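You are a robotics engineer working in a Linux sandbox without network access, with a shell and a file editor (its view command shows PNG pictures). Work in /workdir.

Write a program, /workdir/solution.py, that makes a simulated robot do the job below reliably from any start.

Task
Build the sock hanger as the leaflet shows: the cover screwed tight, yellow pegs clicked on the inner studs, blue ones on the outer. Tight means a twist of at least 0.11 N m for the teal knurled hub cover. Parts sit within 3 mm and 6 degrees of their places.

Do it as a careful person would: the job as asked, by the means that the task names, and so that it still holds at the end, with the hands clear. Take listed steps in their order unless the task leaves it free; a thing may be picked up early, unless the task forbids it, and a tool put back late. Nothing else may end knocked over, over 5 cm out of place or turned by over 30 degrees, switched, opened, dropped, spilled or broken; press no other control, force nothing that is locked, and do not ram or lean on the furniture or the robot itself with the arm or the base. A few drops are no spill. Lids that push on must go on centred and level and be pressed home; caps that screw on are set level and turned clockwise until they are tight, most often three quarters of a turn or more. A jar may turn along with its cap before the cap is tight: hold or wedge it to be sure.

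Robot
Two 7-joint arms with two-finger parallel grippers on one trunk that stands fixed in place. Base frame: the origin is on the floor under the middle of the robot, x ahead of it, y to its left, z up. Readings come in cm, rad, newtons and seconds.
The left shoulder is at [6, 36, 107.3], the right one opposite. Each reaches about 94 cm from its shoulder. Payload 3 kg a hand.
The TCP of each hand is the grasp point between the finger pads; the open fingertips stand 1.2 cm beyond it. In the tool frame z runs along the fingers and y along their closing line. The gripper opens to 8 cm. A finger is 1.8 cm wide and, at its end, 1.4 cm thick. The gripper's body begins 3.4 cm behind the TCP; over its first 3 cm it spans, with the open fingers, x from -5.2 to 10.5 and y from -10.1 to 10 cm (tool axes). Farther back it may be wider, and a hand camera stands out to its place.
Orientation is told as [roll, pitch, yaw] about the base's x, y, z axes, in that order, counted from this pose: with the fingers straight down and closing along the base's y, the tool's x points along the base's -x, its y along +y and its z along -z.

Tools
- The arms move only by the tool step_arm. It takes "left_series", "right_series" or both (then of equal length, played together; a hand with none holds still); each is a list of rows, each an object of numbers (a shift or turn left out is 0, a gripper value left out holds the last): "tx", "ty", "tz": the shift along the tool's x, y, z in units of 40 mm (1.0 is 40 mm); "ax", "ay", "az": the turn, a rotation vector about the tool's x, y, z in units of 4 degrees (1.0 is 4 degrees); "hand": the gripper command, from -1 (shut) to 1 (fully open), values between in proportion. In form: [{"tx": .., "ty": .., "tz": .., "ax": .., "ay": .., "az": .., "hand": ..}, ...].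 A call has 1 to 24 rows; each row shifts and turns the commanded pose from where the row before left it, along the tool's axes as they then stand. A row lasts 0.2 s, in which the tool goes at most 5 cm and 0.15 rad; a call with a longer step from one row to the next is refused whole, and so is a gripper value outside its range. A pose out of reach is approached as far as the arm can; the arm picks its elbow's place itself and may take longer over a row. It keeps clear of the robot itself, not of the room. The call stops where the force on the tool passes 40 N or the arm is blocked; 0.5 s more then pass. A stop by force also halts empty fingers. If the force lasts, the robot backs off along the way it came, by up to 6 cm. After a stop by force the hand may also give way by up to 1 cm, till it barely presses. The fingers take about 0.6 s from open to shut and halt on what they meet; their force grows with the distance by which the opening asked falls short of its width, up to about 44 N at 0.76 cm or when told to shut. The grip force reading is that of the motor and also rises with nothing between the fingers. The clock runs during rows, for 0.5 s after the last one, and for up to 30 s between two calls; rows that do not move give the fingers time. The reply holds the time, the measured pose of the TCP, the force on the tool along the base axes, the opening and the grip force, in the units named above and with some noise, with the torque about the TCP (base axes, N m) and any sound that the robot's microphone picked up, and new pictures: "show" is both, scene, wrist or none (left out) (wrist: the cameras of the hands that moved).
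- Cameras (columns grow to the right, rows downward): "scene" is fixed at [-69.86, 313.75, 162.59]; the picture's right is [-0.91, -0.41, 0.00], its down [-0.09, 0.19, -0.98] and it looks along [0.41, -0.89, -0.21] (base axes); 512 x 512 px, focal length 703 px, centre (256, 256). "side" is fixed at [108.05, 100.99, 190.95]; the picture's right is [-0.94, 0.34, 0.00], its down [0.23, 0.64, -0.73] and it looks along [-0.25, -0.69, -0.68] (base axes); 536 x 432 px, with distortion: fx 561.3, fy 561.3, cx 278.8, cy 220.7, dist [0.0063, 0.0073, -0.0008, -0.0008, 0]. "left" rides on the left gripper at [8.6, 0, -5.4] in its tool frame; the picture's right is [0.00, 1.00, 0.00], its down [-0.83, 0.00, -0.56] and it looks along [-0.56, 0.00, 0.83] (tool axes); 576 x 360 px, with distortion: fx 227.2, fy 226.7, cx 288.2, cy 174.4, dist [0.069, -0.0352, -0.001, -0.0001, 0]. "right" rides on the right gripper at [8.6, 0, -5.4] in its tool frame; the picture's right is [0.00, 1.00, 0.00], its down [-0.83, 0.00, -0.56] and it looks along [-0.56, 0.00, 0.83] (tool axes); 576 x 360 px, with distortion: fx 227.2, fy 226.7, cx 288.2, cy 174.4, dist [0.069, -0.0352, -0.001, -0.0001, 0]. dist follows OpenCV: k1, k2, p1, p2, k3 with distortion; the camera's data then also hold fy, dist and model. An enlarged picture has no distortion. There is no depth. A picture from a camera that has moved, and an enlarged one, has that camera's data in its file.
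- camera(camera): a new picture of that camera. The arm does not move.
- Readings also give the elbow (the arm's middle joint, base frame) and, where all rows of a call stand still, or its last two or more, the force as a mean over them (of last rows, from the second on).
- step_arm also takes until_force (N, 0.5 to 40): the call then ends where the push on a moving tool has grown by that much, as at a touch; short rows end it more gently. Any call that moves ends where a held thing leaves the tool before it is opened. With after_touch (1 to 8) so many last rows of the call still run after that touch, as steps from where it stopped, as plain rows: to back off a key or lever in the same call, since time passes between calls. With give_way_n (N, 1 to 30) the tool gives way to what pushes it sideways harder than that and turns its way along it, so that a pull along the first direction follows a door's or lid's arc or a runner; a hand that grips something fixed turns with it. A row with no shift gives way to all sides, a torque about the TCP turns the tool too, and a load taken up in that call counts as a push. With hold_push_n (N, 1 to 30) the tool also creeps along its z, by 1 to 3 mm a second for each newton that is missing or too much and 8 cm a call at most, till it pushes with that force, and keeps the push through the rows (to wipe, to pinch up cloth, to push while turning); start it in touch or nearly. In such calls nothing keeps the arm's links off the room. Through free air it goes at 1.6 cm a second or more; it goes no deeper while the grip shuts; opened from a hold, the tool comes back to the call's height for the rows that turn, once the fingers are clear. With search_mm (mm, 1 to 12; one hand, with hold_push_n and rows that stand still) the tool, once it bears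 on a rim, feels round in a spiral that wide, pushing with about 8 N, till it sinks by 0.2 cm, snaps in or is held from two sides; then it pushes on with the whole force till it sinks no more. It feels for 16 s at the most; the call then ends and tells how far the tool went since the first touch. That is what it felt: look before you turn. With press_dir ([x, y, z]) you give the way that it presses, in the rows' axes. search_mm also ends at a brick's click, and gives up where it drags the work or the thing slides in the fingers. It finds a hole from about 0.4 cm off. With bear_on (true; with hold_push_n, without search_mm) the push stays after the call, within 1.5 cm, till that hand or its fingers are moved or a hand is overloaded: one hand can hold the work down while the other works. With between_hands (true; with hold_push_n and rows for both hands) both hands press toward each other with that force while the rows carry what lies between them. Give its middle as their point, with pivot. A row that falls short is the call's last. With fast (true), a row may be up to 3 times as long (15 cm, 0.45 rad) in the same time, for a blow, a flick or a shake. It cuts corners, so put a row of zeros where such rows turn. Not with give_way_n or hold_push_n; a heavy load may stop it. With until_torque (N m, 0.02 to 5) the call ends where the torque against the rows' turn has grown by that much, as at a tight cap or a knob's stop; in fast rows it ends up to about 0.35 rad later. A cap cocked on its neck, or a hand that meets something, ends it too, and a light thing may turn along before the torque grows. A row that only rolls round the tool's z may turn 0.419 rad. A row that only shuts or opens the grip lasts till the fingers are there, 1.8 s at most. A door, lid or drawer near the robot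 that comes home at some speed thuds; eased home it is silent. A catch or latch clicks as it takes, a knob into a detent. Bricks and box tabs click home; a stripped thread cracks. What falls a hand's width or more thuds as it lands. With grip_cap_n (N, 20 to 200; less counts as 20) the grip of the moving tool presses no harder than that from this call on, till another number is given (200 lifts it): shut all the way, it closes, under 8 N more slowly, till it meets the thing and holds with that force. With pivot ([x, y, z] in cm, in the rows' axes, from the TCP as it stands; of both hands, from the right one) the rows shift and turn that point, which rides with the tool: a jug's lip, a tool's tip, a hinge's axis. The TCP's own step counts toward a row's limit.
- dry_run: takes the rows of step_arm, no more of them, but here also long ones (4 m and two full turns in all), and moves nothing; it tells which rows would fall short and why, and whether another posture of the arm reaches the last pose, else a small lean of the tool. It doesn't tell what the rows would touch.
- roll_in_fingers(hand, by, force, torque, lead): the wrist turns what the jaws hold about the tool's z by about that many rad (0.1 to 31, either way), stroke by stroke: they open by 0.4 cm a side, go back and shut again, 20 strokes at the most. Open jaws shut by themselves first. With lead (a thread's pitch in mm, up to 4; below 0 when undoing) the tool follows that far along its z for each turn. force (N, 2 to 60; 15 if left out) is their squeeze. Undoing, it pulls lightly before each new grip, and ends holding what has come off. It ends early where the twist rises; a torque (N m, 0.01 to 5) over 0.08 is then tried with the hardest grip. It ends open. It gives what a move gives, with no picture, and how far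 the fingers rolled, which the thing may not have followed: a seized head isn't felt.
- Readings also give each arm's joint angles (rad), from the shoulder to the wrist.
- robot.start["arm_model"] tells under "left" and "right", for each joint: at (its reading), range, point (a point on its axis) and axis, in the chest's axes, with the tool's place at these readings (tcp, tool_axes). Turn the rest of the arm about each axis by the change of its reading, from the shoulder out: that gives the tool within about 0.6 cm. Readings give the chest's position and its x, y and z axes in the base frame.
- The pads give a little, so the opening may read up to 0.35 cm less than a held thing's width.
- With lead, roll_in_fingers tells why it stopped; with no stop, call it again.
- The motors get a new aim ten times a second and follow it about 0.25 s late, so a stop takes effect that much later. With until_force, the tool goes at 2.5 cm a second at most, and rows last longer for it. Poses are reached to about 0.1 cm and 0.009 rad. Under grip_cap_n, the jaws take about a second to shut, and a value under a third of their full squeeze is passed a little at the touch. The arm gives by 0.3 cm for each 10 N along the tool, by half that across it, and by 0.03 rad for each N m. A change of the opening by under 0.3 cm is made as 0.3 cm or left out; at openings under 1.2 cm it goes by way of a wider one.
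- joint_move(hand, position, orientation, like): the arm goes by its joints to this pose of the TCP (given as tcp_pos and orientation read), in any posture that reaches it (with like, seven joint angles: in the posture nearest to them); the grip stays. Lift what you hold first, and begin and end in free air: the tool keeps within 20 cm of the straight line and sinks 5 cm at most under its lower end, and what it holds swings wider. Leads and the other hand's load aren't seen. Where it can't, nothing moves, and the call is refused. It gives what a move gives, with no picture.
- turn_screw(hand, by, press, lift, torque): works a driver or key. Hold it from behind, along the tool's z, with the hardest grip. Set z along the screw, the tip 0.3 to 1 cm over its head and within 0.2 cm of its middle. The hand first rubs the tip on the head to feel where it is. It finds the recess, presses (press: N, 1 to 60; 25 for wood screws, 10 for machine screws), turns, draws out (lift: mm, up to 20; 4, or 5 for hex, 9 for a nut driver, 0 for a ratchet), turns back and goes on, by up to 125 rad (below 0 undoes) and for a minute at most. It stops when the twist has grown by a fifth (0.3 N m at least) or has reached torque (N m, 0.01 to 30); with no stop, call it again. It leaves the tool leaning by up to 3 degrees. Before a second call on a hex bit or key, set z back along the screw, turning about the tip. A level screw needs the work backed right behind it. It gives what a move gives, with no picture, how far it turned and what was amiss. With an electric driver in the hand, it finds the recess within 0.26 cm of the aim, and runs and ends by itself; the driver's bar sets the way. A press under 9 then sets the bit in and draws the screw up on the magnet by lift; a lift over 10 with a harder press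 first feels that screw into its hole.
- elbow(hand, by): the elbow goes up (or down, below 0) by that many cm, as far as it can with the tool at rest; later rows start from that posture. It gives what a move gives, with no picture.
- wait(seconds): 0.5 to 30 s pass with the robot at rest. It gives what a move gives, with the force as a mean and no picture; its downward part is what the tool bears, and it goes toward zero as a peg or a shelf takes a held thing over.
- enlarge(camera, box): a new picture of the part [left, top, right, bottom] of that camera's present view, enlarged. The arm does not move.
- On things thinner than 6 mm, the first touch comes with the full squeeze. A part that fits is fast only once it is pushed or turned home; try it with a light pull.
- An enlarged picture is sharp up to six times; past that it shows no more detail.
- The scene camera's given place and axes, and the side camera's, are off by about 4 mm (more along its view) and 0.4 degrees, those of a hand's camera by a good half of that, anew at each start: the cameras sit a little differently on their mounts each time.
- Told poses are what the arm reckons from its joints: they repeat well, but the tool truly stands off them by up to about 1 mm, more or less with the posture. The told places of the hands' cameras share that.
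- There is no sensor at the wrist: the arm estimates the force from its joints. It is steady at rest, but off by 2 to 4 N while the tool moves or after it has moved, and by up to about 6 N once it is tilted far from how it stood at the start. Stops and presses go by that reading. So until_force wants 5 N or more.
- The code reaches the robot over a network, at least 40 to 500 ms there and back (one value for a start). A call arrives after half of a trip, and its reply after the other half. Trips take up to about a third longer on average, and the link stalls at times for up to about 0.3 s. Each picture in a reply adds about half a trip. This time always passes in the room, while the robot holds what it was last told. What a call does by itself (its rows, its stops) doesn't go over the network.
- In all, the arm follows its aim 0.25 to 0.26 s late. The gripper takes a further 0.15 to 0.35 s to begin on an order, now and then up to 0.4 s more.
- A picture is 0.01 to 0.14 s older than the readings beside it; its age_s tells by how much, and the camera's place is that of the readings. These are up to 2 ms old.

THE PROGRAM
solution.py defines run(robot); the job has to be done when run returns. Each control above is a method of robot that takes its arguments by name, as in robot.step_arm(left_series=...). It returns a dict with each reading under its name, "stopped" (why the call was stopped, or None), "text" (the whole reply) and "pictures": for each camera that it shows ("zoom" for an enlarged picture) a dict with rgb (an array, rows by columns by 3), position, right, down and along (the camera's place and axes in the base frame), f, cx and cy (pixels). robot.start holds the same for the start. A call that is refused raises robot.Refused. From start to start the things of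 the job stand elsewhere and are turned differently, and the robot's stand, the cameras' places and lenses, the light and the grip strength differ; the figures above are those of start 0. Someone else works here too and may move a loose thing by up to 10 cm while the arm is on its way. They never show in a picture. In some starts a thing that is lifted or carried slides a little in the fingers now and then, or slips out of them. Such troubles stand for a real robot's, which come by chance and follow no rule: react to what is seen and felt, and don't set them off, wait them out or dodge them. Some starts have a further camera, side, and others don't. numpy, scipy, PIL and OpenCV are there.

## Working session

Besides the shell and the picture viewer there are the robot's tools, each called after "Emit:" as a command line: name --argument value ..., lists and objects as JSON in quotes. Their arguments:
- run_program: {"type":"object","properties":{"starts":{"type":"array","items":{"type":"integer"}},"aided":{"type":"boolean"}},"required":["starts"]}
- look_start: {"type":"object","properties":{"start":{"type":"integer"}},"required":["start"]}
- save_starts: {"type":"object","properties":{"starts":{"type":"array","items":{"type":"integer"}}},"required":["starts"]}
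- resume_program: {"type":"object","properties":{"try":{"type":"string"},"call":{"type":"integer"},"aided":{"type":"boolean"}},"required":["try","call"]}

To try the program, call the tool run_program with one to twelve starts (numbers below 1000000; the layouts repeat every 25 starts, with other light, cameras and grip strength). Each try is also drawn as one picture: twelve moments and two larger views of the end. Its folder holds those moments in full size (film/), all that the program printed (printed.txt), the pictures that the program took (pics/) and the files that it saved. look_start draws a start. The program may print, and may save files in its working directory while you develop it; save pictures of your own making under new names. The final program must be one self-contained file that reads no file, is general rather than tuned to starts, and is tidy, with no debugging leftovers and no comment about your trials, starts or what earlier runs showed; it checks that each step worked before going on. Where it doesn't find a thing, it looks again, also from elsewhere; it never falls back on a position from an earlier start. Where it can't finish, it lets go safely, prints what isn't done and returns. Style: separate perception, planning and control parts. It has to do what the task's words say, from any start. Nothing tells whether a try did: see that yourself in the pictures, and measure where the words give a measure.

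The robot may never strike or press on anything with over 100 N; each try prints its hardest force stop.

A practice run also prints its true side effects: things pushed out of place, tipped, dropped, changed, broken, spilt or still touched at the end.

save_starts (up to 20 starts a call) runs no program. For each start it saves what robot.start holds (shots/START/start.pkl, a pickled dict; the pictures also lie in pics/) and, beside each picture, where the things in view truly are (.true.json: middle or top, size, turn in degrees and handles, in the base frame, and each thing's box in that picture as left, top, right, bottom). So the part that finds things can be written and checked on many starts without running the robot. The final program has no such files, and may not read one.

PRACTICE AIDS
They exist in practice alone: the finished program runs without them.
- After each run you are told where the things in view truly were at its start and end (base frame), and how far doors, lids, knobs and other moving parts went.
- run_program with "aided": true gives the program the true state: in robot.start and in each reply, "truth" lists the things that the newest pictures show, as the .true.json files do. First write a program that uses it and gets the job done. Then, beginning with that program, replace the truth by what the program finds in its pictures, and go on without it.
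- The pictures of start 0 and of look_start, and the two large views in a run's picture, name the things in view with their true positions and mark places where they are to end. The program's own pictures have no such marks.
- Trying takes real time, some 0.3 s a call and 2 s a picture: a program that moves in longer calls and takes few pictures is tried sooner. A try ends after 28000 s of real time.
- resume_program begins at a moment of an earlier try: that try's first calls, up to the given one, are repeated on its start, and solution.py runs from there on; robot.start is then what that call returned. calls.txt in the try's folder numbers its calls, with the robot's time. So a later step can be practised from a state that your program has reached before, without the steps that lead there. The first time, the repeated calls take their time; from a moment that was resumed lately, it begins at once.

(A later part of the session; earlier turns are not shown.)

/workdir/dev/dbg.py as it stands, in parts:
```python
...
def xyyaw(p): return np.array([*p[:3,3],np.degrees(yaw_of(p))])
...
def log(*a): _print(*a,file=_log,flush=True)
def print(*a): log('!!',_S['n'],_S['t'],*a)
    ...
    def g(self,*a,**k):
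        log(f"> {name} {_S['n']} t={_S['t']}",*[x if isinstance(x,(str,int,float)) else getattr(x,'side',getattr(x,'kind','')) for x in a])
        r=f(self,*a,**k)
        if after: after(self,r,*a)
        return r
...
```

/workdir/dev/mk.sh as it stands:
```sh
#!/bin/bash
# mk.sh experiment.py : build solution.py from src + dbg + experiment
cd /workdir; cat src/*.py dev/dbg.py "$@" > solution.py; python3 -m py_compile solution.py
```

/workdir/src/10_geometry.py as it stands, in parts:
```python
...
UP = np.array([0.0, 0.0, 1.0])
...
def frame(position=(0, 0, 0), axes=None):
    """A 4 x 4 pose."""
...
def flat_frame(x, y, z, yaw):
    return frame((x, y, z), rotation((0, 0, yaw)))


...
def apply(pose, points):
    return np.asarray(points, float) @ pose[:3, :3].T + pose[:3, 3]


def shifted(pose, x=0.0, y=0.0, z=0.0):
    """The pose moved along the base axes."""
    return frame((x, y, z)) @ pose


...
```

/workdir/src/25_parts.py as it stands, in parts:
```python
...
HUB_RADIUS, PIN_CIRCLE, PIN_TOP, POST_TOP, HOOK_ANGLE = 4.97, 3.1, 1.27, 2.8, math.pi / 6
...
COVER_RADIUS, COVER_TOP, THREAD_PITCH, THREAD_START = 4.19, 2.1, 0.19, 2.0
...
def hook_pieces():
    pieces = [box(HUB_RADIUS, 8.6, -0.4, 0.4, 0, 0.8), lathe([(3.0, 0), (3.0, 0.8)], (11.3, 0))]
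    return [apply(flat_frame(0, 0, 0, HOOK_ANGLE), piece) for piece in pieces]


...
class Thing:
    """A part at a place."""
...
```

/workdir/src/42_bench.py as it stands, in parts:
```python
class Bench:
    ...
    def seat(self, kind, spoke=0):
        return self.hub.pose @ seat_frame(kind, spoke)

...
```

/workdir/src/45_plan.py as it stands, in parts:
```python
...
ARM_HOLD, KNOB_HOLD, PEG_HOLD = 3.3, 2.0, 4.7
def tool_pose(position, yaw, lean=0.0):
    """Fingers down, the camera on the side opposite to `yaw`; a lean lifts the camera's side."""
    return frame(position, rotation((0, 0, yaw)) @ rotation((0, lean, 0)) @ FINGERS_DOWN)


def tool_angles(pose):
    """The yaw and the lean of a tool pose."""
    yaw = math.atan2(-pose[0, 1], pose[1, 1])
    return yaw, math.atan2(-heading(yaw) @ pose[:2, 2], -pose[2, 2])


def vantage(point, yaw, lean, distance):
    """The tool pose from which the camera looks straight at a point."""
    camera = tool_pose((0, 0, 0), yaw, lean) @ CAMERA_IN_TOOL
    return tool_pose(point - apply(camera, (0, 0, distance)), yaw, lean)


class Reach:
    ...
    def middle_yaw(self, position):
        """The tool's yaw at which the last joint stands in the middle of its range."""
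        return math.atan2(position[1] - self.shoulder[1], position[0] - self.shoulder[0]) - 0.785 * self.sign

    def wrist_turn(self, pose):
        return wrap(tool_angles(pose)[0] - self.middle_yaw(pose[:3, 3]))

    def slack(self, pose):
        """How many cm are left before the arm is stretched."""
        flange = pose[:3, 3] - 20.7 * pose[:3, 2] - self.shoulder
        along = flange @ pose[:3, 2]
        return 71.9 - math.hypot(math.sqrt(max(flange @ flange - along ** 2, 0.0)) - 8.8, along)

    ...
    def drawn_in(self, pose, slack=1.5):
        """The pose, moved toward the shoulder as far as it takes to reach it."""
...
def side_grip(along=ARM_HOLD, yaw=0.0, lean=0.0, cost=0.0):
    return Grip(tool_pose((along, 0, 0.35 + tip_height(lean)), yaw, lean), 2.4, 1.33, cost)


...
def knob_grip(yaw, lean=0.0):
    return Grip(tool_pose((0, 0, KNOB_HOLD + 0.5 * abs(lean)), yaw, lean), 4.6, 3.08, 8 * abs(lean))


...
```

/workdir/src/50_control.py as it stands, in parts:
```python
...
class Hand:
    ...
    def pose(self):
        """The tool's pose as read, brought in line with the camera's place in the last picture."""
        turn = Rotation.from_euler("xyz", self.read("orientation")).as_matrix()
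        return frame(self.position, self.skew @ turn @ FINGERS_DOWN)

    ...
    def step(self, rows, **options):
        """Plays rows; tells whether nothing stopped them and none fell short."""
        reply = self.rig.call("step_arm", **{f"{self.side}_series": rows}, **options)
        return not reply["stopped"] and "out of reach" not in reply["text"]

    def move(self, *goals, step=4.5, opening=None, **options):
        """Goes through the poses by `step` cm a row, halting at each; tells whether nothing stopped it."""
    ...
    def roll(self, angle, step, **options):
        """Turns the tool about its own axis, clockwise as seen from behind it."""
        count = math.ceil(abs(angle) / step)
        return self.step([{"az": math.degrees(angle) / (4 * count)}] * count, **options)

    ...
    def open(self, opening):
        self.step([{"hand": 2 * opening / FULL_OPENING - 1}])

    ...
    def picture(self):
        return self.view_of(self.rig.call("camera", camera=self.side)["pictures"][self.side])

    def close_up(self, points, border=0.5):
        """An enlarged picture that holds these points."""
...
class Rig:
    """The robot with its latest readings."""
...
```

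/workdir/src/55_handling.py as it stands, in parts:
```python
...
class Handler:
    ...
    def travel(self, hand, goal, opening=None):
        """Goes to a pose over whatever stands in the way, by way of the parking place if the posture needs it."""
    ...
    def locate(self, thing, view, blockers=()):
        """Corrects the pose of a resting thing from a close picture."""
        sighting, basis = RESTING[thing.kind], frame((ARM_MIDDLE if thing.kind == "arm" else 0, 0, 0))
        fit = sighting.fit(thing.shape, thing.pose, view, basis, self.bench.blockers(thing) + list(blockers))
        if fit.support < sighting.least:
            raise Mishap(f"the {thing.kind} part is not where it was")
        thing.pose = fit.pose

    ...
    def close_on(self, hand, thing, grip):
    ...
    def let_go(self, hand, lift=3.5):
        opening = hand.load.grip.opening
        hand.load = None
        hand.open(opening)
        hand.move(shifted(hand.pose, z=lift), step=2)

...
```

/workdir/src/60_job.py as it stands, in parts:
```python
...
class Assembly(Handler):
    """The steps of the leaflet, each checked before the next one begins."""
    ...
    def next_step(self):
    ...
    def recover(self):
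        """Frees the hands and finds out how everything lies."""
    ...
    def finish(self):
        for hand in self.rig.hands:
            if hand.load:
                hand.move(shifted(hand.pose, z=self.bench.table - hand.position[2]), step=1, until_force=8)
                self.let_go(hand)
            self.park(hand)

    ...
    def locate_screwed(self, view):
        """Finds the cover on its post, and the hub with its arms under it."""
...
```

```bash
cd /workdir; echo 309; sed -n 1,32p runs/020_start309/log.txt | cut -c1-330; echo 306;  grep -B14 -A12 "^!! 458" runs/020_start306/log.txt | cut -c1-230; echo 311; grep -B14 -A30 "^!! 414" runs/020_start311/log.txt | grep -v "^    [0-9]" | cut -c1-230; echo 314; grep -B24 -A30 "^!! 226" runs/020_start314/log.txt | grep -v "^    [0-9]"| cut -c1-230
```

```text
309
> recover 0 t=0
> take_stock 0 t=0
    1 t=2.6 l9 p=[ 57.98  64.06 102.06] a=[-0.89  0.  ] F=[-0.2 -1.1  0.3] Mz=0.07 w=8.01 j=[-0.2  0.2 -0.3  2.   0.1  1.  -1.4] 
    2 t=8.0 r23 p=[ 77.98 -21.03  98.67] a=[-3.14  0.6 ] F=[1.2 0.7 1.5] Mz=-0.1 w=8.01 j=[-0.1  0.5  0.3  1.8 -0.8  0.3 -2.3] 
    4 t=9.9 r4 p=[ 60.88 -20.95  98.71] a=[-3.14  0.59] F=[2.  1.1 1.7] Mz=-0.23 w=8.01 j=[-0.1  0.1  0.3  2.4 -0.9  0.1 -2.1] 
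    6 t=14.5 r17 p=[ 58.03 -63.97 102.11] a=[0.89 0.  ] F=[-0.1 -0.1  0.3] Mz=0.03 w=8.01 j=[-0.4  0.2 -0.1  2.   0.   1.  -1.4] 
    7 t=18.6 l17 p=[77.85 21.   98.75] a=[3.14 0.6 ] F=[-1.3 -0.2 -1.5] Mz=0.14 w=8.01 j=[ 0.1  0.5  0.1  1.9 -0.6  0.3 -2.5] 
    9 t=20.3 l4 p=[60.92 21.   98.75] a=[3.14 0.61] F=[ 0.6 -0.2 -1.6] Mz=0.1 w=8.01 j=[ 0.2  0.1  0.   2.4 -0.9  0.1 -2.1] 
  STOCK table 73.89 hub [ 76.19   7.15  73.89 -51.33] board [ 79.17 -23.72  73.89 104.45] edge 51.8 backdrop 97.4
    c[ 60.  -24.1   0. ] a[ 69.9  31.1 -98.6] a[ 62.3  32.2 -81.3] a[ 76.2  28.4 -86.9] a[ 90.8  27.  -77.9] a[ 83.5  28.9 -87.5] a[ 59.   17.1 -72.2] b[ 86.4 -29.6 104.4] y[ 81.  -31.  104.4] b[ 75.7 -32.4 104.4] y[ 85.1 -24.8 104.4] b[ 79.8 -26.1 104.4] y[ 74.5 -27.5 104.4] y[ 83.9 -19.9 104.4] y[ 78.5 -21.3 104.4] b[ 73.2 -22
> site_hub 10 t=None
> move_hanger 10 t=None 
> take 10 t=None  
    11 t=26.1 l6 p=[76.25  7.32 82.28] a=[ 3.03 -0.01] F=[ 0.2 -0.9  0.6] Mz=0.11 w=3.05 j=[ 0.2  1.   0.3  1.2 -0.3  1.  -2.7] 
  FIT 12 rest hub s=0.73 n=1086 at=[ 75.89   6.89  73.44 -51.53] d=[ 0.01 -0.4  -0.45  0.    0.   -0.2 ]
    13 t=29.9 l6 p=[75.93  6.85 76.54] a=[3.03 0.  ] F=[-1.2 -0.2  4.9] Mz=0.09 w=3.05 j=[ 0.2  1.1  0.3  1.1 -0.3  0.9 -2.7] 
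    14 t=31.0 l2 p=[75.93  6.86 76.53] a=[3.03 0.  ] F=[-1.8 -0.9  6.1] Mz=0.09 w=3.05 j=[ 0.2  1.1  0.3  1.1 -0.3  0.9 -2.7] 
    15 t=32.3 l1 p=[75.96  6.89 76.56] a=[3.03 0.  ] F=[ 1.3 -0.7  6.9] Mz=0.16 w=0.67 j=[ 0.2  1.1  0.3  1.1 -0.3  0.9 -2.7] 
  TOOK hub left spoke None grip [ 0.    0.    2.95 -2.36  0.  ] goal [ 69.     5.    73.89 -45.  ] cost 0.03
> put_down 15 t=32.3 left 
    16 t=34.5 l8 p=[69.    5.03 77.1 ] a=[-3.14  0.  ] F=[0.3 0.1 1. ] Mz=0.18 w=0.67 j=[ 0.3  0.9  0.2  1.5 -0.3  0.8 -2.5] 
    17 t=35.6 l2 p=[69.01  5.01 76.57] a=[-3.14  0.  ] F=[ 0.2 -1.1  3.7] Mz=0.15 w=0.67 j=[ 0.3  0.9  0.2  1.5 -0.3  0.7 -2.5] 
    18 t=36.7 l1 p=[69.    5.02 76.57] a=[-3.13 -0.  ] F=[-1.2 -0.2  1.3] Mz=0.08 w=2.18 j=[ 0.3  0.9  0.2  1.5 -0.3  0.8 -2.5] stopped in row 1 (left hand): the force on the tool passed its limit at 40 N (the readings are from after the stop); the commanded pose is now the measured one
    19 t=38.5 l2 p=[69.01  4.9  80.07] a=[-3.13 -0.  ] F=[ 0.2 -0.6  0. ] Mz=0.15 w=1.26 j=[ 0.2  0.9  0.3  1.5 -0.3  0.8 -2.5] 
> calibrate 19 t=38.5 right
    20 t=40.1 l5 p=[69.09  4.99 93.94] a=[-3.13 -0.  ] F=[0.6 0.  0.1] Mz=0.12 w=1.26 j=[ 0.2  0.6  0.3  1.5 -0.2  1.  -2.6] 
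    21 t=44.2 l17 p=[ 58.05  63.99 102.06] a=[-0.89 -0.  ] F=[-0.5 -0.9  1.4] Mz=0.2 w=1.26 j=[-0.3  0.2 -0.2  2.   0.   1.  -1.4] 
    22 t=48.3 r17 p=[69.43  4.66 82.37] a=[-0.54 -0.  ] F=[-0.3 -0.7  0.2] Mz=-0.07 w=5.01 j=[ 0.5  1.   0.   1.2 -0.   0.9  1.1] 
  FIT 23 rest hub s=0.86 n=1075 at=[ 69.69   4.87  73.91 -44.88] d=[0.58 0.4  0.47 0.   0.   0.12]
    24 t=51.6 r11 p=[68.81  3.95 82.37] a=[ 0.86 -0.25] F=[ 0.8 -0.7  1.1] Mz=0.09 w=5.01 j=[ 0.3  0.9  0.3  1.6 -0.3  0.5 -0.1] 
  FIT 25 rest hub s=0.88 n=1167 at=[ 69.84   5.11  73.98 -45.01] d=[-0.07  0.28  0.07  0.    0.   -0.14]
    26 t=55.0 r11 p=[69.47  5.52 82.75] a=[ 2.26 -0.  ] F=[ 0.5 -0.3 -0.1] Mz=0.03 w=5.01 j=[ 0.2  1.1  0.5  1.2 -0.5  1.1 -1.4] 
306
    447 t=759.4 r2 p=[62.96 -6.73 80.03] a=[-0.55  0.02] F=[-0.6  0.4 -0.8] Mz=0.04 w=1.69 j=[ 0.6  0.7 -0.1  1.8  0.2  0.7  0.9] 
    448 t=760.9 r4 p=[63.45 -7.03 80.02] a=[-0.51  0.02] F=[-0.9  0.   0.5] Mz=0.16 w=1.69 j=[ 0.6  0.7 -0.1  1.8  0.1  0.7  0.9] 
    449 t=762.0 r1 p=[63.45 -7.03 80.02] a=[-0.51  0.02] F=[-0.5 -0.1  0. ] Mz=0.15 w=2.69 j=[ 0.6  0.7 -0.1  1.8  0.1  0.7  0.9] 
    450 t=763.1 r2 p=[63.41 -7.03 83.49] a=[-0.51  0.02] F=[-1.4 -0.3  0.8] Mz=-0.04 w=2.69 j=[ 0.6  0.6 -0.1  1.8  0.1  0.7  0.9] 
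  SEAT 451 blue 4 s=0.90 [-0.09 -0.06  0.13  0.45 -0.17 -0.28]
> fit_peg 451 t=None blue
> take 451 t=None  
    452 t=766.4 r11 p=[ 84.67 -39.36  85.19] a=[ 0.15 -0.05] F=[-1.6 -0.7 -0.8] Mz=0.03 w=2.69 j=[-0.   1.  -0.1  1.   0.1  1.  -0.2] 
  FIT 453 rest peg s=0.95 n=521 at=[ 84.45 -39.41  74.83  97.89] d=[ 0.11  0.06  0.01  0.01 -0.11 -0.29]
    454 t=769.9 r6 p=[ 84.47 -39.5   79.5 ] a=[ 0.13 -0.06] F=[-1.2 -0.3  0.3] Mz=0.09 w=2.69 j=[-0.   1.1 -0.   1.   0.1  0.9 -0.2] 
    455 t=771.6 r1 p=[ 84.48 -39.51  79.38] a=[ 0.13 -0.06] F=[-1.3  0.2  1.2] Mz=0.1 w=1.7 j=[-0.   1.1 -0.   1.   0.1  0.9 -0.2] 
  TOOK blue right spoke 5 grip [ 0.    0.    4.7  -1.57 -0.05] goal [ 77.91  -6.73  75.44 121.09] cost 0.85
    456 t=774.7 r12 p=[77.86 -6.77 82.43] a=[ 0.54 -0.05] F=[-2.   0.2 -0.8] Mz=-0.12 w=1.7 j=[ 0.4  1.   0.1  1.1 -0.   0.9 -0.1] 
  FIT 458 held peg s=0.53 n=483 at=[ 77.79  -6.46  77.87 121.33] d=[-0.   -0.01  0.09  0.14 -0.27 -0.1 ]
!! 458 None Starting over from what is done: the blue part has shifted in the jaws.
> recover 458 t=None
> take_stock 458 t=None
    459 t=777.0 r4 p=[77.73 -6.64 94.01] a=[ 0.54 -0.05] F=[-0.7 -0.9 -0.2] Mz=0.09 w=1.69 j=[ 0.3  0.9  0.1  1.1 -0.   1.1 -0.1] 
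    460 t=781.8 r20 p=[ 78.06 -20.98  98.77] a=[-3.14  0.6 ] F=[-1.4  0.8  2.1] Mz=0.04 w=1.69 j=[-0.1  0.5  0.3  1.8 -0.7  0.3 -2.4] 
    462 t=784.3 r4 p=[ 61.01 -21.    98.63] a=[-3.14  0.6 ] F=[-1.5  0.1  0. ] Mz=0.04 w=1.69 j=[ 0.   0.1  0.2  2.4 -0.9  0.1 -2.1] 
    464 t=789.5 r17 p=[ 57.91 -64.05 101.97] a=[ 0.9 -0. ] F=[-1.4 -0.2 -2.9] Mz=0.18 w=1.69 j=[-0.3  0.2 -0.2  2.   0.   1.  -1.4] 
    465 t=793.7 l17 p=[77.83 20.91 99.15] a=[3.14 0.61] F=[ 0.2  0.3 -1.5] Mz=0.31 w=8.0 j=[-0.3  0.5  0.6  1.8 -1.   0.4 -2.2] 
    467 t=795.6 l4 p=[61.   21.06 98.81] a=[3.14 0.6 ] F=[ 0.4  0.1 -0.8] Mz=0.26 w=8.0 j=[-0.4  0.1  0.6  2.4 -1.   0.1 -2. ] 
  STOCK table 74.02 hub [70.52  5.72 74.02  0.25] board [ 77.99 -32.74  74.02  97.94] edge 52.0 backdrop 91.2
    
> put_down 468 t=None right 
    469 t=801.8 l17 p=[ 57.83  63.89 102.  ] a=[-0.89  0.  ] F=[-0.6  0.   0. ] Mz=-0.02 w=8.0 j=[-0.7  0.2  0.2  2.  -0.   1.  -1.4] 
311
  FIT 403 rest arm s=0.93 n=286 at=[ 69.11  -0.76  74.06 -47.38] d=[-0.05  0.4   0.    0.    0.    3.28]
  SEAT 414 blue 3 s=0.89 [-0.08  0.12  0.13 -0.39 -0.03 -0.11]
> fit_peg 414 t=None blue
> set_aside 414 t=None blue 
!! 414 None Starting over from what is done: no part can be brought within reach.
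> recover 414 t=None
> take_stock 414 t=None
  STOCK table 74.07 hub [ 67.12   1.35  74.07 127.63] board [ 80.63 -25.96  74.06 121.31] edge 51.8 backdrop 98.0
    b[ 89.2 -29.5 121.3]
> fit_peg 438 t=None blue
> take 438 t=None  
  FIT 440 rest peg s=0.93 n=517 at=[ 89.14 -29.62  74.87 121.3 ] d=[-0.06  0.13  0.01  0.03 -0.03 -0.01]
  TOOK blue right spoke 2 grip [ 0.    0.    4.7  -1.57 -0.25] goal [ 61.56 -12.15  75.47  67.63] cost 3.44
  FIT 445 held peg s=0.85 n=452 at=[ 61.65 -11.95  77.71  67.46] d=[-0.16  0.03  0.17  0.1   1.93  0.05]
  FIT 445 rest arm s=0.90 n=345 at=[  65.84   -1.39   74.06 -108.61] d=[-0.09  0.25 -0.    0.    0.    3.76]
314
  TOOK yellow right spoke 2 grip [ 0.    0.    4.7  -1.57  0.  ] goal [ 73.44  -4.3   75.51 131.08] cost 0.11
  FIT 210 held peg s=0.93 n=482 at=[ 73.52  -4.3   77.71 131.13] d=[-0.12  0.02  0.28  0.01  0.78 -0.06]
  FIT 210 rest arm s=0.94 n=487 at=[ 69.45  -0.14  74.09 -42.55] d=[-0.09  0.38 -0.01  0.    0.    6.37]
  SEAT 219 yellow 2 s=0.94 [ 0.03 -0.02  0.11 -0.96 -0.18 -0.37]
> fit_peg 219 t=None yellow
> take 219 t=None  
  FIT 221 rest peg s=0.93 n=511 at=[ 72.58 -20.71  74.91 109.06] d=[-0.07  0.08  0.01  0.01 -0.14  0.07]
  TOOK yellow right spoke 5 grip [ 0.    0.    4.7  -1.57  0.  ] goal [ 61.87   8.97  75.51 131.08] cost 0.03
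  FIT 226 held peg s=0.67 n=520 at=[ 61.83   8.81  77.63 131.3 ] d=[ 0.02 -0.12  0.   -0.19  0.25  0.12]
  FIT 226 rest arm s=0.21 n=505 at=[ 65.19   3.75  74.1  130.31] d=[-0.41  0.85 -0.    0.    0.   -0.77]
!! 226 None Starting over from what is done: the arm part is not where it was.
> recover 226 t=None
> take_stock 226 t=None
  STOCK table 74.11 hub [  67.33    2.18   74.11 -165.47] board [ 80.26 -25.92  74.1  108.91] edge 52.0 backdrop 93.2
    b[ 87.9 -31.2 108.9] b[ 77.5 -34.8 108.9] y[ 86.3 -26.5 108.9] b[ 81.1 -28.3 108.9] y[ 75.9 -30.1 108.9] y[ 84.7 -21.8 108.9] y[ 79.5 -23.6 108.9] b[ 74.2 -25.3 108.9] b[ 83.  -17.  108.9] b[ 77.8 -18.8 108.9]
> put_down 236 t=None right 
> fit_peg 241 t=460.2 yellow
> take 241 t=460.2  
  FIT 243 rest peg s=0.94 n=513 at=[ 68.96 -23.42  74.11 108.99] d=[ 0.09  0.01  0.    0.03 -0.12 -0.07]
  TOOK yellow right spoke 5 grip [ 0.    0.    4.7  -1.57  0.  ] goal [ 61.16   8.45  75.51 134.53] cost 0.01
  FIT 248 held peg s=0.94 n=513 at=[ 61.06   8.45  77.59 134.6 ] d=[-0.01 -0.04  0.06  0.03 -0.05  0.01]
  FIT 248 rest arm s=0.96 n=519 at=[ 65.14   4.38  74.12 137.04] d=[0.   0.27 0.01 0.   0.   2.5 ]
```

```bash
cd /workdir; cat >> dev/dbg.py <<'EOF'
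def truth_line(tr):
    hub=[t for t in tr if 'hanger hub' in t['name']]
    if not hub: return ''
    h=hub[0]; out=[]
    for t in tr:
        if 'arm' in t['name'] and 'hanger' in t['name'] and math.dist(t['centre'][:2],h['centre'][:2])<15:
            out.append((round((t['yaw']-h['yaw'])%360),(t['yaw']-h['yaw']+30)%60-30))
    return f"hub {h['centre']} {h['yaw']} arms "+' '.join(f'{a}:{b:+.0f}' for a,b in sorted(out))
_call2=Rig.call
def _truth_call(self,name,**a):
    r=_call2(self,name,**a)
    if name in ('camera','enlarge') and r.get('truth'):
        import json
        with open('truth.jsonl','a') as f: f.write(json.dumps({'n':_S['n'],'truth':r['truth']})+'\n')
        s=truth_line(r['truth'])
        if s: log('  TRUTH',_S['n'],s)
    return r
Rig.call=_truth_call
EOF
cat > dev/e10.py <<'EOF'
def _run(robot):
    job=Assembly(robot); bench=job.bench; R=job.rig.right
    def upto(cond):
        for _ in range(5):
            try:
                job.recover()
                while not cond(): job.next_step()()
                return
            except Mishap as e: print('mishap',e)
    upto(lambda: job.rig.left.calibrated)
    hub=bench.hub; L=job.rig.left
    hp=apply(hub.pose@flat_frame(0,0,0,HOOK_ANGLE),(9,0,0.4))
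    for turn,lean in ((1.5,0.3),(0,0.0),(-1.5,0.3)):
        yaw=L.reach.middle_yaw(hp)+turn
        job.travel(L,L.reach.drawn_in(vantage(hp,yaw,lean,17)),8.0)
        L.close_up(np.vstack([hub.corners,apply(hub.pose,np.vstack(hook_pieces()))]),0.5); log('HOOKVIEW',_S['n'],xyyaw(hub.pose),L.bias)
    upto(lambda: job.tight)
    hub=bench.hub
    def look(tag):
        job.travel(R,vantage(hub.pose[:3,3]+(0,0,1),math.pi,0.55,26),8.0); R.picture(); log('LOOK',tag)
    look('tight')
    for ang in (-4,-8):
        point = hub.pose[:3, 3] + (THREAD_START + KNOB_HOLD + 2.2) * UP
        job.travel(R, tool_pose(point,R.reach.middle_yaw(point)), 4.6)
        cover=job.locate_screwed(R.close_up(hub.corners,0.5)); cover.pose=frame(cover.pose[:3,3])
        job.close_on(R,cover,knob_grip(tool_angles(R.pose)[0]))
        R.roll(math.radians(ang) if False else -math.radians(-ang),0.02) if False else R.step([{'az':ang/4/6}]*6+[{}])
        job.let_go(R,1.2); look(f'back {ang}')
    point = hub.pose[:3, 3] + (THREAD_START + KNOB_HOLD + 2.2) * UP
    job.travel(R, tool_pose(point,R.reach.middle_yaw(point)), 4.6); job.locate_screwed(R.close_up(hub.corners,0.5))
    ks=sorted(range(6),key=lambda k:-R.reach.slack(bench.seat('arm',k)@side_grip(9.0).pose))[:2]
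    for k,ang in zip(ks,(3,-3)):
        arm=Thing('arm',bench.seat('arm',k)); g=min((side_grip(9.0,y) for y in (0,math.pi)),key=lambda g:abs(R.reach.wrist_turn(arm.pose@g.pose)))
        job.travel(R,shifted(arm.pose@g.pose,z=5.5),2.6); job.locate(arm,R.close_up(arm.corners,0.9))
        job.close_on(R,arm,g); R.picture()
        R.move(arm.pose@flat_frame(0,0,0,math.radians(ang))@g.pose,step=0.15)
        job.let_go(R); look(f'arm {k} by {ang}')
    job.finish()
EOF
dev/mk.sh dev/e10.py
```

```text
(no output)
```

Emit:
run_program --starts '[304,301]' --aided true

```text
start 304: the program ran to its end; ended at 525 s after 292 calls; force stops 0; side effects: none; picture: runs/021_start304/film.png
truly, at the start (base frame, cm): teal hanger hub middle [75.3, -6.0, 75.3], turned -80.0 degrees; white hanger arm middle [55.3, 26.0, 75.1], turned -84.0 degrees; white hanger arm middle [64.9, 29.7, 75.1], turned -94.0 degrees; white hanger arm middle [70.8, 21.5, 75.1], turned -88.0 degrees; white hanger arm middle [76.3, 25.6, 75.1], turned -95.0 degrees; white hanger arm middle [81.3, 32.0, 75.1], turned -87.0 degrees; white hanger arm middle [87.2, 21.2, 75.1], turned -98.0 degrees; teal knurled hub cover middle [63.2, -21.0, 75.0], turned -80.0 degrees; yellow hanger peg middle [77.8, -19.7, 78.0], turned -99.0 degrees; yellow hanger peg middle [80.9, -35.4, 78.0], turned -99.0 degrees; yellow hanger peg middle [76.3, -29.6, 78.0], turned -99.0 degrees; yellow hanger peg middle [82.5, -25.5, 78.0], turned -99.0 degrees; yellow hanger peg middle [87.9, -26.4, 78.0], turned -99.0 degrees; yellow hanger peg middle [87.1, -31.3, 78.0], turned -99.0 degrees; blue hanger peg middle [77.0, -24.7, 78.0], turned -99.0 degrees; blue hanger peg middle [75.5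, -34.6, 78.0], turned -99.0 degrees
truly, at the end (base frame, cm): teal hanger hub middle [67.3, -2.3, 75.3], turned 177.0 degrees; white hanger arm middle [62.9, -5.4, 75.1], turned -119.0 degrees; white hanger arm middle [71.7, -5.6, 75.1], turned -62.0 degrees; white hanger arm middle [58.6, 2.9, 75.1], turned 176.0 degrees; white hanger arm middle [63.2, 10.2, 75.1], turned 120.0 degrees; white hanger arm middle [72.2, 10.0, 75.1], turned 60.0 degrees; white hanger arm middle [76.5, 2.1, 75.1], turned 1.0 degrees; teal knurled hub cover middle [67.5, 2.3, 76.4], turned -50.0 degrees; yellow hanger peg middle [77.8, -19.7, 78.0], turned -99.0 degrees; yellow hanger peg middle [80.9, -35.4, 78.0], turned -99.0 degrees; yellow hanger peg middle [76.3, -29.6, 78.0], turned -99.0 degrees; yellow hanger peg middle [82.5, -25.5, 78.0], turned -99.0 degrees; yellow hanger peg middle [87.9, -26.4, 78.0], turned -99.0 degrees; yellow hanger peg middle [87.1, -31.3, 78.0], turned -99.0 degrees; blue hanger peg middle [77.0, -24.7, 78.0], turned -99.0 degrees; blue hanger peg middle [75.5, -34.6, 78.0], turned -99.0 degrees

start 301: the program ran to its end; ended at 567 s after 320 calls; force stops 1, the hardest at 40 N; side effects: none; picture: runs/021_start301/film.png
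truly, at the start (base frame, cm): teal hanger hub middle [73.0, 1.2, 75.3], turned -71.0 degrees; white hanger arm middle [58.4, 32.1, 75.1], turned -90.0 degrees; white hanger arm middle [66.9, 30.7, 75.1], turned -86.0 degrees; white hanger arm middle [70.9, 32.3, 75.1], turned -89.0 degrees; white hanger arm middle [74.7, 26.9, 75.1], turned -92.0 degrees; white hanger arm middle [79.7, 31.7, 75.1], turned -97.0 degrees; white hanger arm middle [88.4, 17.4, 75.1], turned -76.0 degrees; teal knurled hub cover middle [60.8, -23.4, 75.0], turned -73.0 degrees; yellow hanger peg middle [74.5, -11.9, 78.0], turned -90.0 degrees; yellow hanger peg middle [79.9, -26.9, 78.0], turned -90.0 degrees; yellow hanger peg middle [74.4, -21.9, 78.0], turned -90.0 degrees; yellow hanger peg middle [79.9, -16.9, 78.0], turned -90.0 degrees; yellow hanger peg middle [85.4, -17.0, 78.0], turned -90.0 degrees; yellow hanger peg middle [85.4, -22.0, 78.0], turned -90.0 degrees; blue hanger peg middle [74.4, -16.9, 78.0], turned -90.0 degrees; blue hanger peg middle [74.4, -26.9, 78.0], turned -90.0 degrees
truly, at the end (base frame, cm): teal hanger hub middle [66.6, 3.3, 75.3], turned 169.0 degrees; white hanger arm middle [73.1, 14.9, 75.1], turned 53.0 degrees; white hanger arm middle [64.4, 16.4, 75.1], turned 110.0 degrees; white hanger arm middle [61.5, 1.0, 75.1], turned -131.0 degrees; white hanger arm middle [58.5, 9.2, 75.1], turned 173.0 degrees; white hanger arm middle [70.7, -0.5, 75.1], turned -67.0 degrees; white hanger arm middle [76.3, 6.5, 75.1], turned -7.0 degrees; teal knurled hub cover middle [67.4, 7.8, 76.4], turned -123.0 degrees; yellow hanger peg middle [74.5, -11.9, 78.0], turned -90.0 degrees; yellow hanger peg middle [79.9, -26.9, 78.0], turned -90.0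 degrees; yellow hanger peg middle [74.4, -21.9, 78.0], turned -90.0 degrees; yellow hanger peg middle [79.9, -16.9, 78.0], turned -90.0 degrees; yellow hanger peg middle [85.4, -17.0, 78.0], turned -90.0 degrees; yellow hanger peg middle [85.4, -22.0, 78.0], turned -90.0 degrees; blue hanger peg middle [74.4, -16.9, 78.0], turned -90.0 degrees; blue hanger peg middle [74.4, -26.9, 78.0], turned -90.0 degrees
```

```bash
cd /workdir; for s in 304 301; do echo == $s; grep -E "TRUTH|LOOK|SCREWED|> screw|HOOK|!!|stopped|> fit_|MOUNT" runs/021_start$s/log.txt | uniq -f2 | cut -c1-170; done
```

```text
== 304
  TRUTH 3 hub [75.3, -6.0, 75.3] -80.0 arms 
  TRUTH 21 hub [71.9, 1.4, 75.3] -95.0 arms 
  MOUNT right [-0.123, -0.09, -0.038, -0.015, -0.046, 0.002] bias [0. 0. 0.] hub [ 67.22   1.9   74.11 -34.5 ]
  TRUTH 31 hub [71.9, 1.4, 75.3] -95.0 arms 
  TRUTH 33 hub [66.0, -0.7, 75.3] -90.0 arms 
!! 33 None mishap the hub part is not where it was
  TRUTH 36 hub [66.0, -0.7, 75.3] -90.0 arms 
  TRUTH 55 hub [71.8, 1.4, 75.3] -95.0 arms 
  MOUNT left [0.049, -0.004, 0.1, -0.219, 0.036, -0.079] bias [0.   0.   0.01] hub [ 67.33   1.79  74.05 -35.13]
  TRUTH 64 hub [71.8, 1.4, 75.3] -95.0 arms 
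HOOKVIEW 64 [ 67.33   1.79  74.05 -35.13] [0.   0.   0.01]
  TRUTH 66 hub [71.8, 1.4, 75.3] -95.0 arms 
HOOKVIEW 66 [ 67.33   1.79  74.05 -35.13] [0.   0.   0.01]
  TRUTH 68 hub [71.8, 1.4, 75.3] -95.0 arms 
HOOKVIEW 68 [ 67.33   1.79  74.05 -35.13] [0.   0.   0.01]
  TRUTH 71 hub [71.8, 1.4, 75.3] -95.0 arms 
> fit_arm 79 t=None
  TRUTH 82 hub [71.8, 1.4, 75.3] -95.0 arms 
  TRUTH 86 hub [71.8, 1.4, 75.3] -95.0 arms 0:+0
  TRUTH 95 hub [71.8, 1.3, 75.3] -95.0 arms 0:+0
> fit_arm 95 t=None
  TRUTH 97 hub [71.8, 1.3, 75.3] -95.0 arms 0:+0
  TRUTH 101 hub [71.8, 1.3, 75.3] -95.0 arms 0:+0 300:+0
> fit_arm 108 t=None
  TRUTH 110 hub [71.8, 1.3, 75.3] -95.0 arms 0:+0 300:+0
  TRUTH 114 hub [71.8, 1.3, 75.3] -95.0 arms 0:+0 60:+0 300:+0
  TRUTH 123 hub [71.8, 1.3, 75.3] -95.0 arms 0:+0 61:+1 300:+0
> fit_arm 123 t=None
  TRUTH 125 hub [71.8, 1.3, 75.3] -95.0 arms 0:+0 61:+1 300:+0
  TRUTH 129 hub [71.8, 1.3, 75.3] -95.0 arms 0:+0 61:+1 120:+0 300:+0
  TRUTH 136 hub [71.8, 1.3, 75.3] -95.0 arms 0:+0 61:+1 121:+1 300:+0
> fit_arm 136 t=None
  TRUTH 138 hub [71.8, 1.3, 75.3] -95.0 arms 0:+0 61:+1 121:+1 300:+0
  TRUTH 142 hub [71.8, 1.3, 75.3] -95.0 arms 0:+0 61:+1 121:+1 240:+0 300:+0
> fit_arm 151 t=None
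  TRUTH 153 hub [71.8, 1.3, 75.3] -95.0 arms 0:+0 61:+1 121:+1 240:+0 300:+0
> fit_arm 159 t=266.0
  TRUTH 161 hub [71.8, 1.3, 75.3] -95.0 arms 0:+0 61:+1 121:+1 240:+0 300:+0
  TRUTH 166 hub [71.8, 1.3, 75.3] -95.0 arms 0:+0 61:+1 121:+1 181:+1 240:+0 300:+0
> fit_cover 173 t=None
  TRUTH 177 hub [71.8, 1.3, 75.3] -95.0 arms 0:+0 61:+1 121:+1 181:+1 240:+0 300:+0
> screw 189 t=314.2 right 5.1 12.0
  TRUTH 197 hub [71.9, 1.3, 75.3] -95.0 arms 60:+0 121:+1 181:+1 240:+0 300:+0 359:-1
  SCREWED 197 cover [67.26  1.82 76.  ] hub [ 67.22   1.83  74.08 -34.97] h 1.923
> screw 199 t=338.4 right 5.1 12.0
  TRUTH 207 hub [72.0, 1.4, 75.3] -96.0 arms 0:+0 61:+1 122:+2 183:+3 242:+2 301:+1
  SCREWED 207 cover [67.34  1.88 75.85] hub [ 67.32   1.88  74.12 -35.1 ] h 1.736
> screw 209 t=362.0 right 5.1 12.0
  TRUTH 217 hub [72.1, 1.5, 75.3] -96.0 arms 0:+0 60:+0 121:+1 183:+3 243:+3 301:+1
  SCREWED 217 cover [67.4   2.05 75.71] hub [ 67.38   2.04  74.14 -35.09] h 1.571
> screw 219 t=385.7 right 5.1 12.0
  TRUTH 227 hub [68.2, -2.4, 75.3] -173.0 arms 0:+0 59:-1 122:+2 184:+4 244:+4 302:+2
  SCREWED 227 cover [67.54  2.24 75.57] hub [ 67.52   2.25  74.1  -51.87] h 1.473
> screw 229 t=409.5 right 0.75 28.0
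  TRUTH 236 hub [66.6, -2.1, 75.3] 165.0 arms 0:+0 64:+4 122:+2 184:+4 244:+4 304:+4
  SCREWED 236 cover [67.69  2.43 75.58] hub [ 67.69   2.41  74.13 -73.57] h 1.451
  TRUTH 239 hub [66.6, -2.1, 75.3] 165.0 arms 0:+0 64:+4 122:+2 184:+4 244:+4 304:+4
LOOK tight
  TRUTH 251 hub [66.6, -2.1, 75.3] 165.0 arms 0:+0 64:+4 122:+2 184:+4 244:+4 304:+4
  SCREWED 251 cover [67.68  2.42 75.59] hub [  67.68    2.44   74.12 -134.31] h 1.468
  TRUTH 258 hub [66.9, -2.2, 75.3] 169.0 arms 0:+0 64:+4 122:+2 184:+4 244:+4 304:+4
LOOK back -4
  TRUTH 260 hub [66.9, -2.2, 75.3] 169.0 arms 0:+0 64:+4 122:+2 184:+4 244:+4 304:+4
  SCREWED 260 cover [67.6   2.4  75.59] hub [  67.6     2.42   74.14 -130.29] h 1.446
  TRUTH 267 hub [67.5, -2.3, 75.3] 177.0 arms 64:+4 121:+1 184:+4 244:+4 303:+3 359:-1
LOOK back -8
  TRUTH 269 hub [67.5, -2.3, 75.3] 177.0 arms 64:+4 121:+1 184:+4 244:+4 303:+3 359:-1
  SCREWED 269 cover [67.68  2.41 75.59] hub [  67.68    2.42   74.16 -122.79] h 1.438
  TRUTH 271 hub [67.5, -2.3, 75.3] 177.0 arms 64:+4 121:+1 184:+4 244:+4 303:+3 359:-1
  TRUTH 274 hub [67.5, -2.3, 75.3] 177.0 arms 64:+4 121:+1 184:+4 243:+3 303:+3 359:-1
  TRUTH 279 hub [67.6, -2.2, 75.3] 180.0 arms 64:+4 121:+1 184:+4 243:+3 303:+3 359:-1
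LOOK arm 0 by 3
  TRUTH 281 hub [67.6, -2.2, 75.3] 180.0 arms 64:+4 121:+1 184:+4 243:+3 303:+3 359:-1
  TRUTH 284 hub [67.6, -2.2, 75.3] 180.0 arms 64:+4 121:+1 184:+4 244:+4 303:+3 359:-1
  TRUTH 290 hub [67.3, -2.3, 75.3] 177.0 arms 64:+4 121:+1 184:+4 243:+3 303:+3 359:-1
LOOK arm 5 by -3
== 301
  TRUTH 3 hub [73.0, 1.2, 75.3] -71.0 arms 
  TRUTH 35 hub [71.5, 7.9, 75.3] -90.0 arms 
  MOUNT right [-0.047, -0.094, -0.127, 0.068, -0.104, -0.01] bias [0. 0. 0.] hub [ 67.08   7.87  74.05 -30.28]
  TRUTH 45 hub [71.5, 7.9, 75.3] -90.0 arms 
  MOUNT left [0.14, -0.015, -0.072, 0.232, 0.231, 0.177] bias [0.   0.   0.24] hub [ 66.9    7.79  74.05 -30.23]
  TRUTH 54 hub [71.5, 7.9, 75.3] -90.0 arms 
HOOKVIEW 54 [ 66.9    7.79  74.05 -30.23] [0.   0.   0.24]
  TRUTH 56 hub [71.5, 7.9, 75.3] -90.0 arms 
HOOKVIEW 56 [ 66.9    7.79  74.05 -30.23] [0.   0.   0.24]
  TRUTH 58 hub [71.5, 7.9, 75.3] -90.0 arms 
HOOKVIEW 58 [ 66.9    7.79  74.05 -30.23] [0.   0.   0.24]
  TRUTH 61 hub [71.5, 7.9, 75.3] -90.0 arms 
> fit_arm 81 t=None
  TRUTH 83 hub [71.5, 7.9, 75.3] -90.0 arms 
  TRUTH 87 hub [71.5, 7.9, 75.3] -90.0 arms 0:+0
    96 t=175.8 l1 p=[66.93  1.41 75.51] a=[-1.58  0.04] F=[ 1.1  0.7 -0.2] Mz=-0.18 w=2.45 j=[ 0.3  1.   0.3  1.5 -0.3  0.8 -0.9] stopped in row 1 (left hand): the force 
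  TRUTH 98 hub [71.5, 7.9, 75.3] -90.0 arms 359:-1
> fit_arm 98 t=None
  TRUTH 100 hub [71.5, 7.9, 75.3] -90.0 arms 359:-1
  TRUTH 104 hub [71.5, 7.9, 75.3] -90.0 arms 300:+0 359:-1
  TRUTH 111 hub [71.5, 7.9, 75.3] -90.0 arms 0:+0 300:+0
> fit_arm 111 t=None
  TRUTH 113 hub [71.5, 7.9, 75.3] -90.0 arms 0:+0 300:+0
  TRUTH 117 hub [71.5, 7.9, 75.3] -90.0 arms 0:+0 60:+0 300:+0
  TRUTH 126 hub [71.5, 7.9, 75.3] -90.0 arms 60:+0 300:+0 359:-1
> fit_arm 126 t=None
  TRUTH 128 hub [71.5, 7.9, 75.3] -90.0 arms 60:+0 300:+0 359:-1
  TRUTH 132 hub [71.5, 7.9, 75.3] -90.0 arms 60:+0 240:+0 300:+0 359:-1
  TRUTH 140 hub [71.5, 7.9, 75.3] -89.0 arms 59:-1 239:-1 299:-1 359:-1
> fit_arm 140 t=None
  TRUTH 142 hub [71.5, 7.9, 75.3] -89.0 arms 59:-1 239:-1 299:-1 359:-1
  TRUTH 146 hub [71.5, 7.9, 75.3] -89.0 arms 59:-1 121:+1 239:-1 299:-1 359:-1
  TRUTH 147 hub [71.5, 7.9, 75.3] -89.0 arms 59:-1 120:+0 239:-1 299:-1 359:-1
  TRUTH 153 hub [71.5, 7.9, 75.3] -90.0 arms 60:+0 121:+1 240:+0 300:+0 359:-1
> fit_arm 153 t=None
  TRUTH 156 hub [71.5, 7.9, 75.3] -90.0 arms 60:+0 121:+1 240:+0 300:+0 359:-1
> fit_arm 162 t=268.5
  TRUTH 164 hub [71.5, 7.9, 75.3] -90.0 arms 60:+0 121:+1 240:+0 300:+0 359:-1
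  TRUTH 169 hub [71.5, 7.9, 75.3] -90.0 arms 60:+0 121:+1 180:+0 240:+0 300:+0 359:-1
  TRUTH 180 hub [71.5, 7.9, 75.3] -90.0 arms 60:+0 121:+1 181:+1 240:+0 300:+0 359:-1
> fit_cover 180 t=None
  TRUTH 185 hub [71.5, 7.9, 75.3] -90.0 arms 60:+0 121:+1 181:+1 240:+0 300:+0 359:-1
!! 185 None mishap the cover part is not where it was
  TRUTH 188 hub [71.5, 7.9, 75.3] -90.0 arms 60:+0 121:+1 181:+1 240:+0 300:+0 359:-1
> fit_cover 208 t=None
  TRUTH 210 hub [71.5, 7.9, 75.3] -90.0 arms 60:+0 121:+1 181:+1 240:+0 300:+0 359:-1
> screw 218 t=362.8 right 5.1 12.0
  TRUTH 226 hub [71.7, 7.9, 75.3] -89.0 arms 59:-1 121:+1 180:+0 239:-1 298:-2 358:-2
  SCREWED 226 cover [67.27  7.82 75.93] hub [ 67.22   7.83  74.01 -29.51] h 1.92
> screw 228 t=386.4 right 5.1 12.0
  TRUTH 236 hub [71.9, 7.8, 75.3] -90.0 arms 60:+0 122:+2 183:+3 240:+0 299:-1 358:-2
  SCREWED 236 cover [67.46  7.79 75.77] hub [ 67.41   7.79  74.01 -30.11] h 1.757
> screw 238 t=409.7 right 5.1 12.0
  TRUTH 246 hub [72.0, 7.8, 75.3] -90.0 arms 60:+0 122:+2 183:+3 241:+1 299:-1 358:-2
  SCREWED 246 cover [67.58  7.77 75.56] hub [ 67.55   7.78  74.01 -30.29] h 1.555
> screw 248 t=433.4 right 5.1 12.0
  TRUTH 256 hub [68.7, 3.4, 75.3] -166.0 arms 60:+0 123:+3 184:+4 243:+3 300:+0 358:-2
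  SCREWED 256 cover [67.71  7.84 75.51] hub [ 67.64   7.87  73.95 -46.02] h 1.563
> screw 258 t=457.2 right 0.75 28.0
  TRUTH 265 hub [65.9, 3.7, 75.3] 157.0 arms 3:+3 59:-1 124:+4 184:+4 243:+3 300:+0
  SCREWED 265 cover [67.82  7.89 75.47] hub [ 67.84   7.84  73.93 -23.13] h 1.546
  TRUTH 268 hub [65.9, 3.7, 75.3] 157.0 arms 3:+3 59:-1 124:+4 184:+4 243:+3 300:+0
LOOK tight
  TRUTH 280 hub [65.9, 3.7, 75.3] 157.0 arms 3:+3 59:-1 124:+4 184:+4 243:+3 300:+0
  SCREWED 280 cover [67.82  7.91 75.47] hub [  67.85    7.92   74.07 -143.22] h 1.406
  TRUTH 287 hub [66.1, 3.6, 75.3] 161.0 arms 3:+3 60:+0 124:+4 184:+4 243:+3 300:+0
LOOK back -4
  TRUTH 289 hub [66.1, 3.6, 75.3] 161.0 arms 3:+3 60:+0 124:+4 184:+4 243:+3 300:+0
  SCREWED 289 cover [67.77  7.87 75.45] hub [  67.8     7.87   74.07 -139.01] h 1.384
  TRUTH 296 hub [66.7, 3.4, 75.3] 169.0 arms 4:+4 60:+0 124:+4 184:+4 244:+4 300:+0
LOOK back -8
  TRUTH 298 hub [66.7, 3.4, 75.3] 169.0 arms 4:+4 60:+0 124:+4 184:+4 244:+4 300:+0
  SCREWED 298 cover [67.7   7.93 75.49] hub [  67.72    7.94   74.1  -130.68] h 1.392
  TRUTH 300 hub [66.7, 3.4, 75.3] 169.0 arms 4:+4 60:+0 124:+4 184:+4 244:+4 300:+0
  TRUTH 303 hub [66.7, 3.5, 75.3] 169.0 arms 3:+3 60:+0 124:+4 184:+4 244:+4 300:+0
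  TRUTH 308 hub [66.8, 3.4, 75.3] 172.0 arms 4:+4 60:+0 124:+4 184:+4 244:+4 300:+0
LOOK arm 0 by 3
  TRUTH 310 hub [66.8, 3.4, 75.3] 172.0 arms 4:+4 60:+0 124:+4 184:+4 244:+4 300:+0
  TRUTH 313 hub [66.8, 3.4, 75.3] 172.0 arms 3:+3 60:+0 124:+4 184:+4 244:+4 300:+0
  TRUTH 318 hub [66.6, 3.3, 75.3] 169.0 arms 4:+4 60:+0 124:+4 184:+4 244:+4 301:+1
LOOK arm 5 by -3
```

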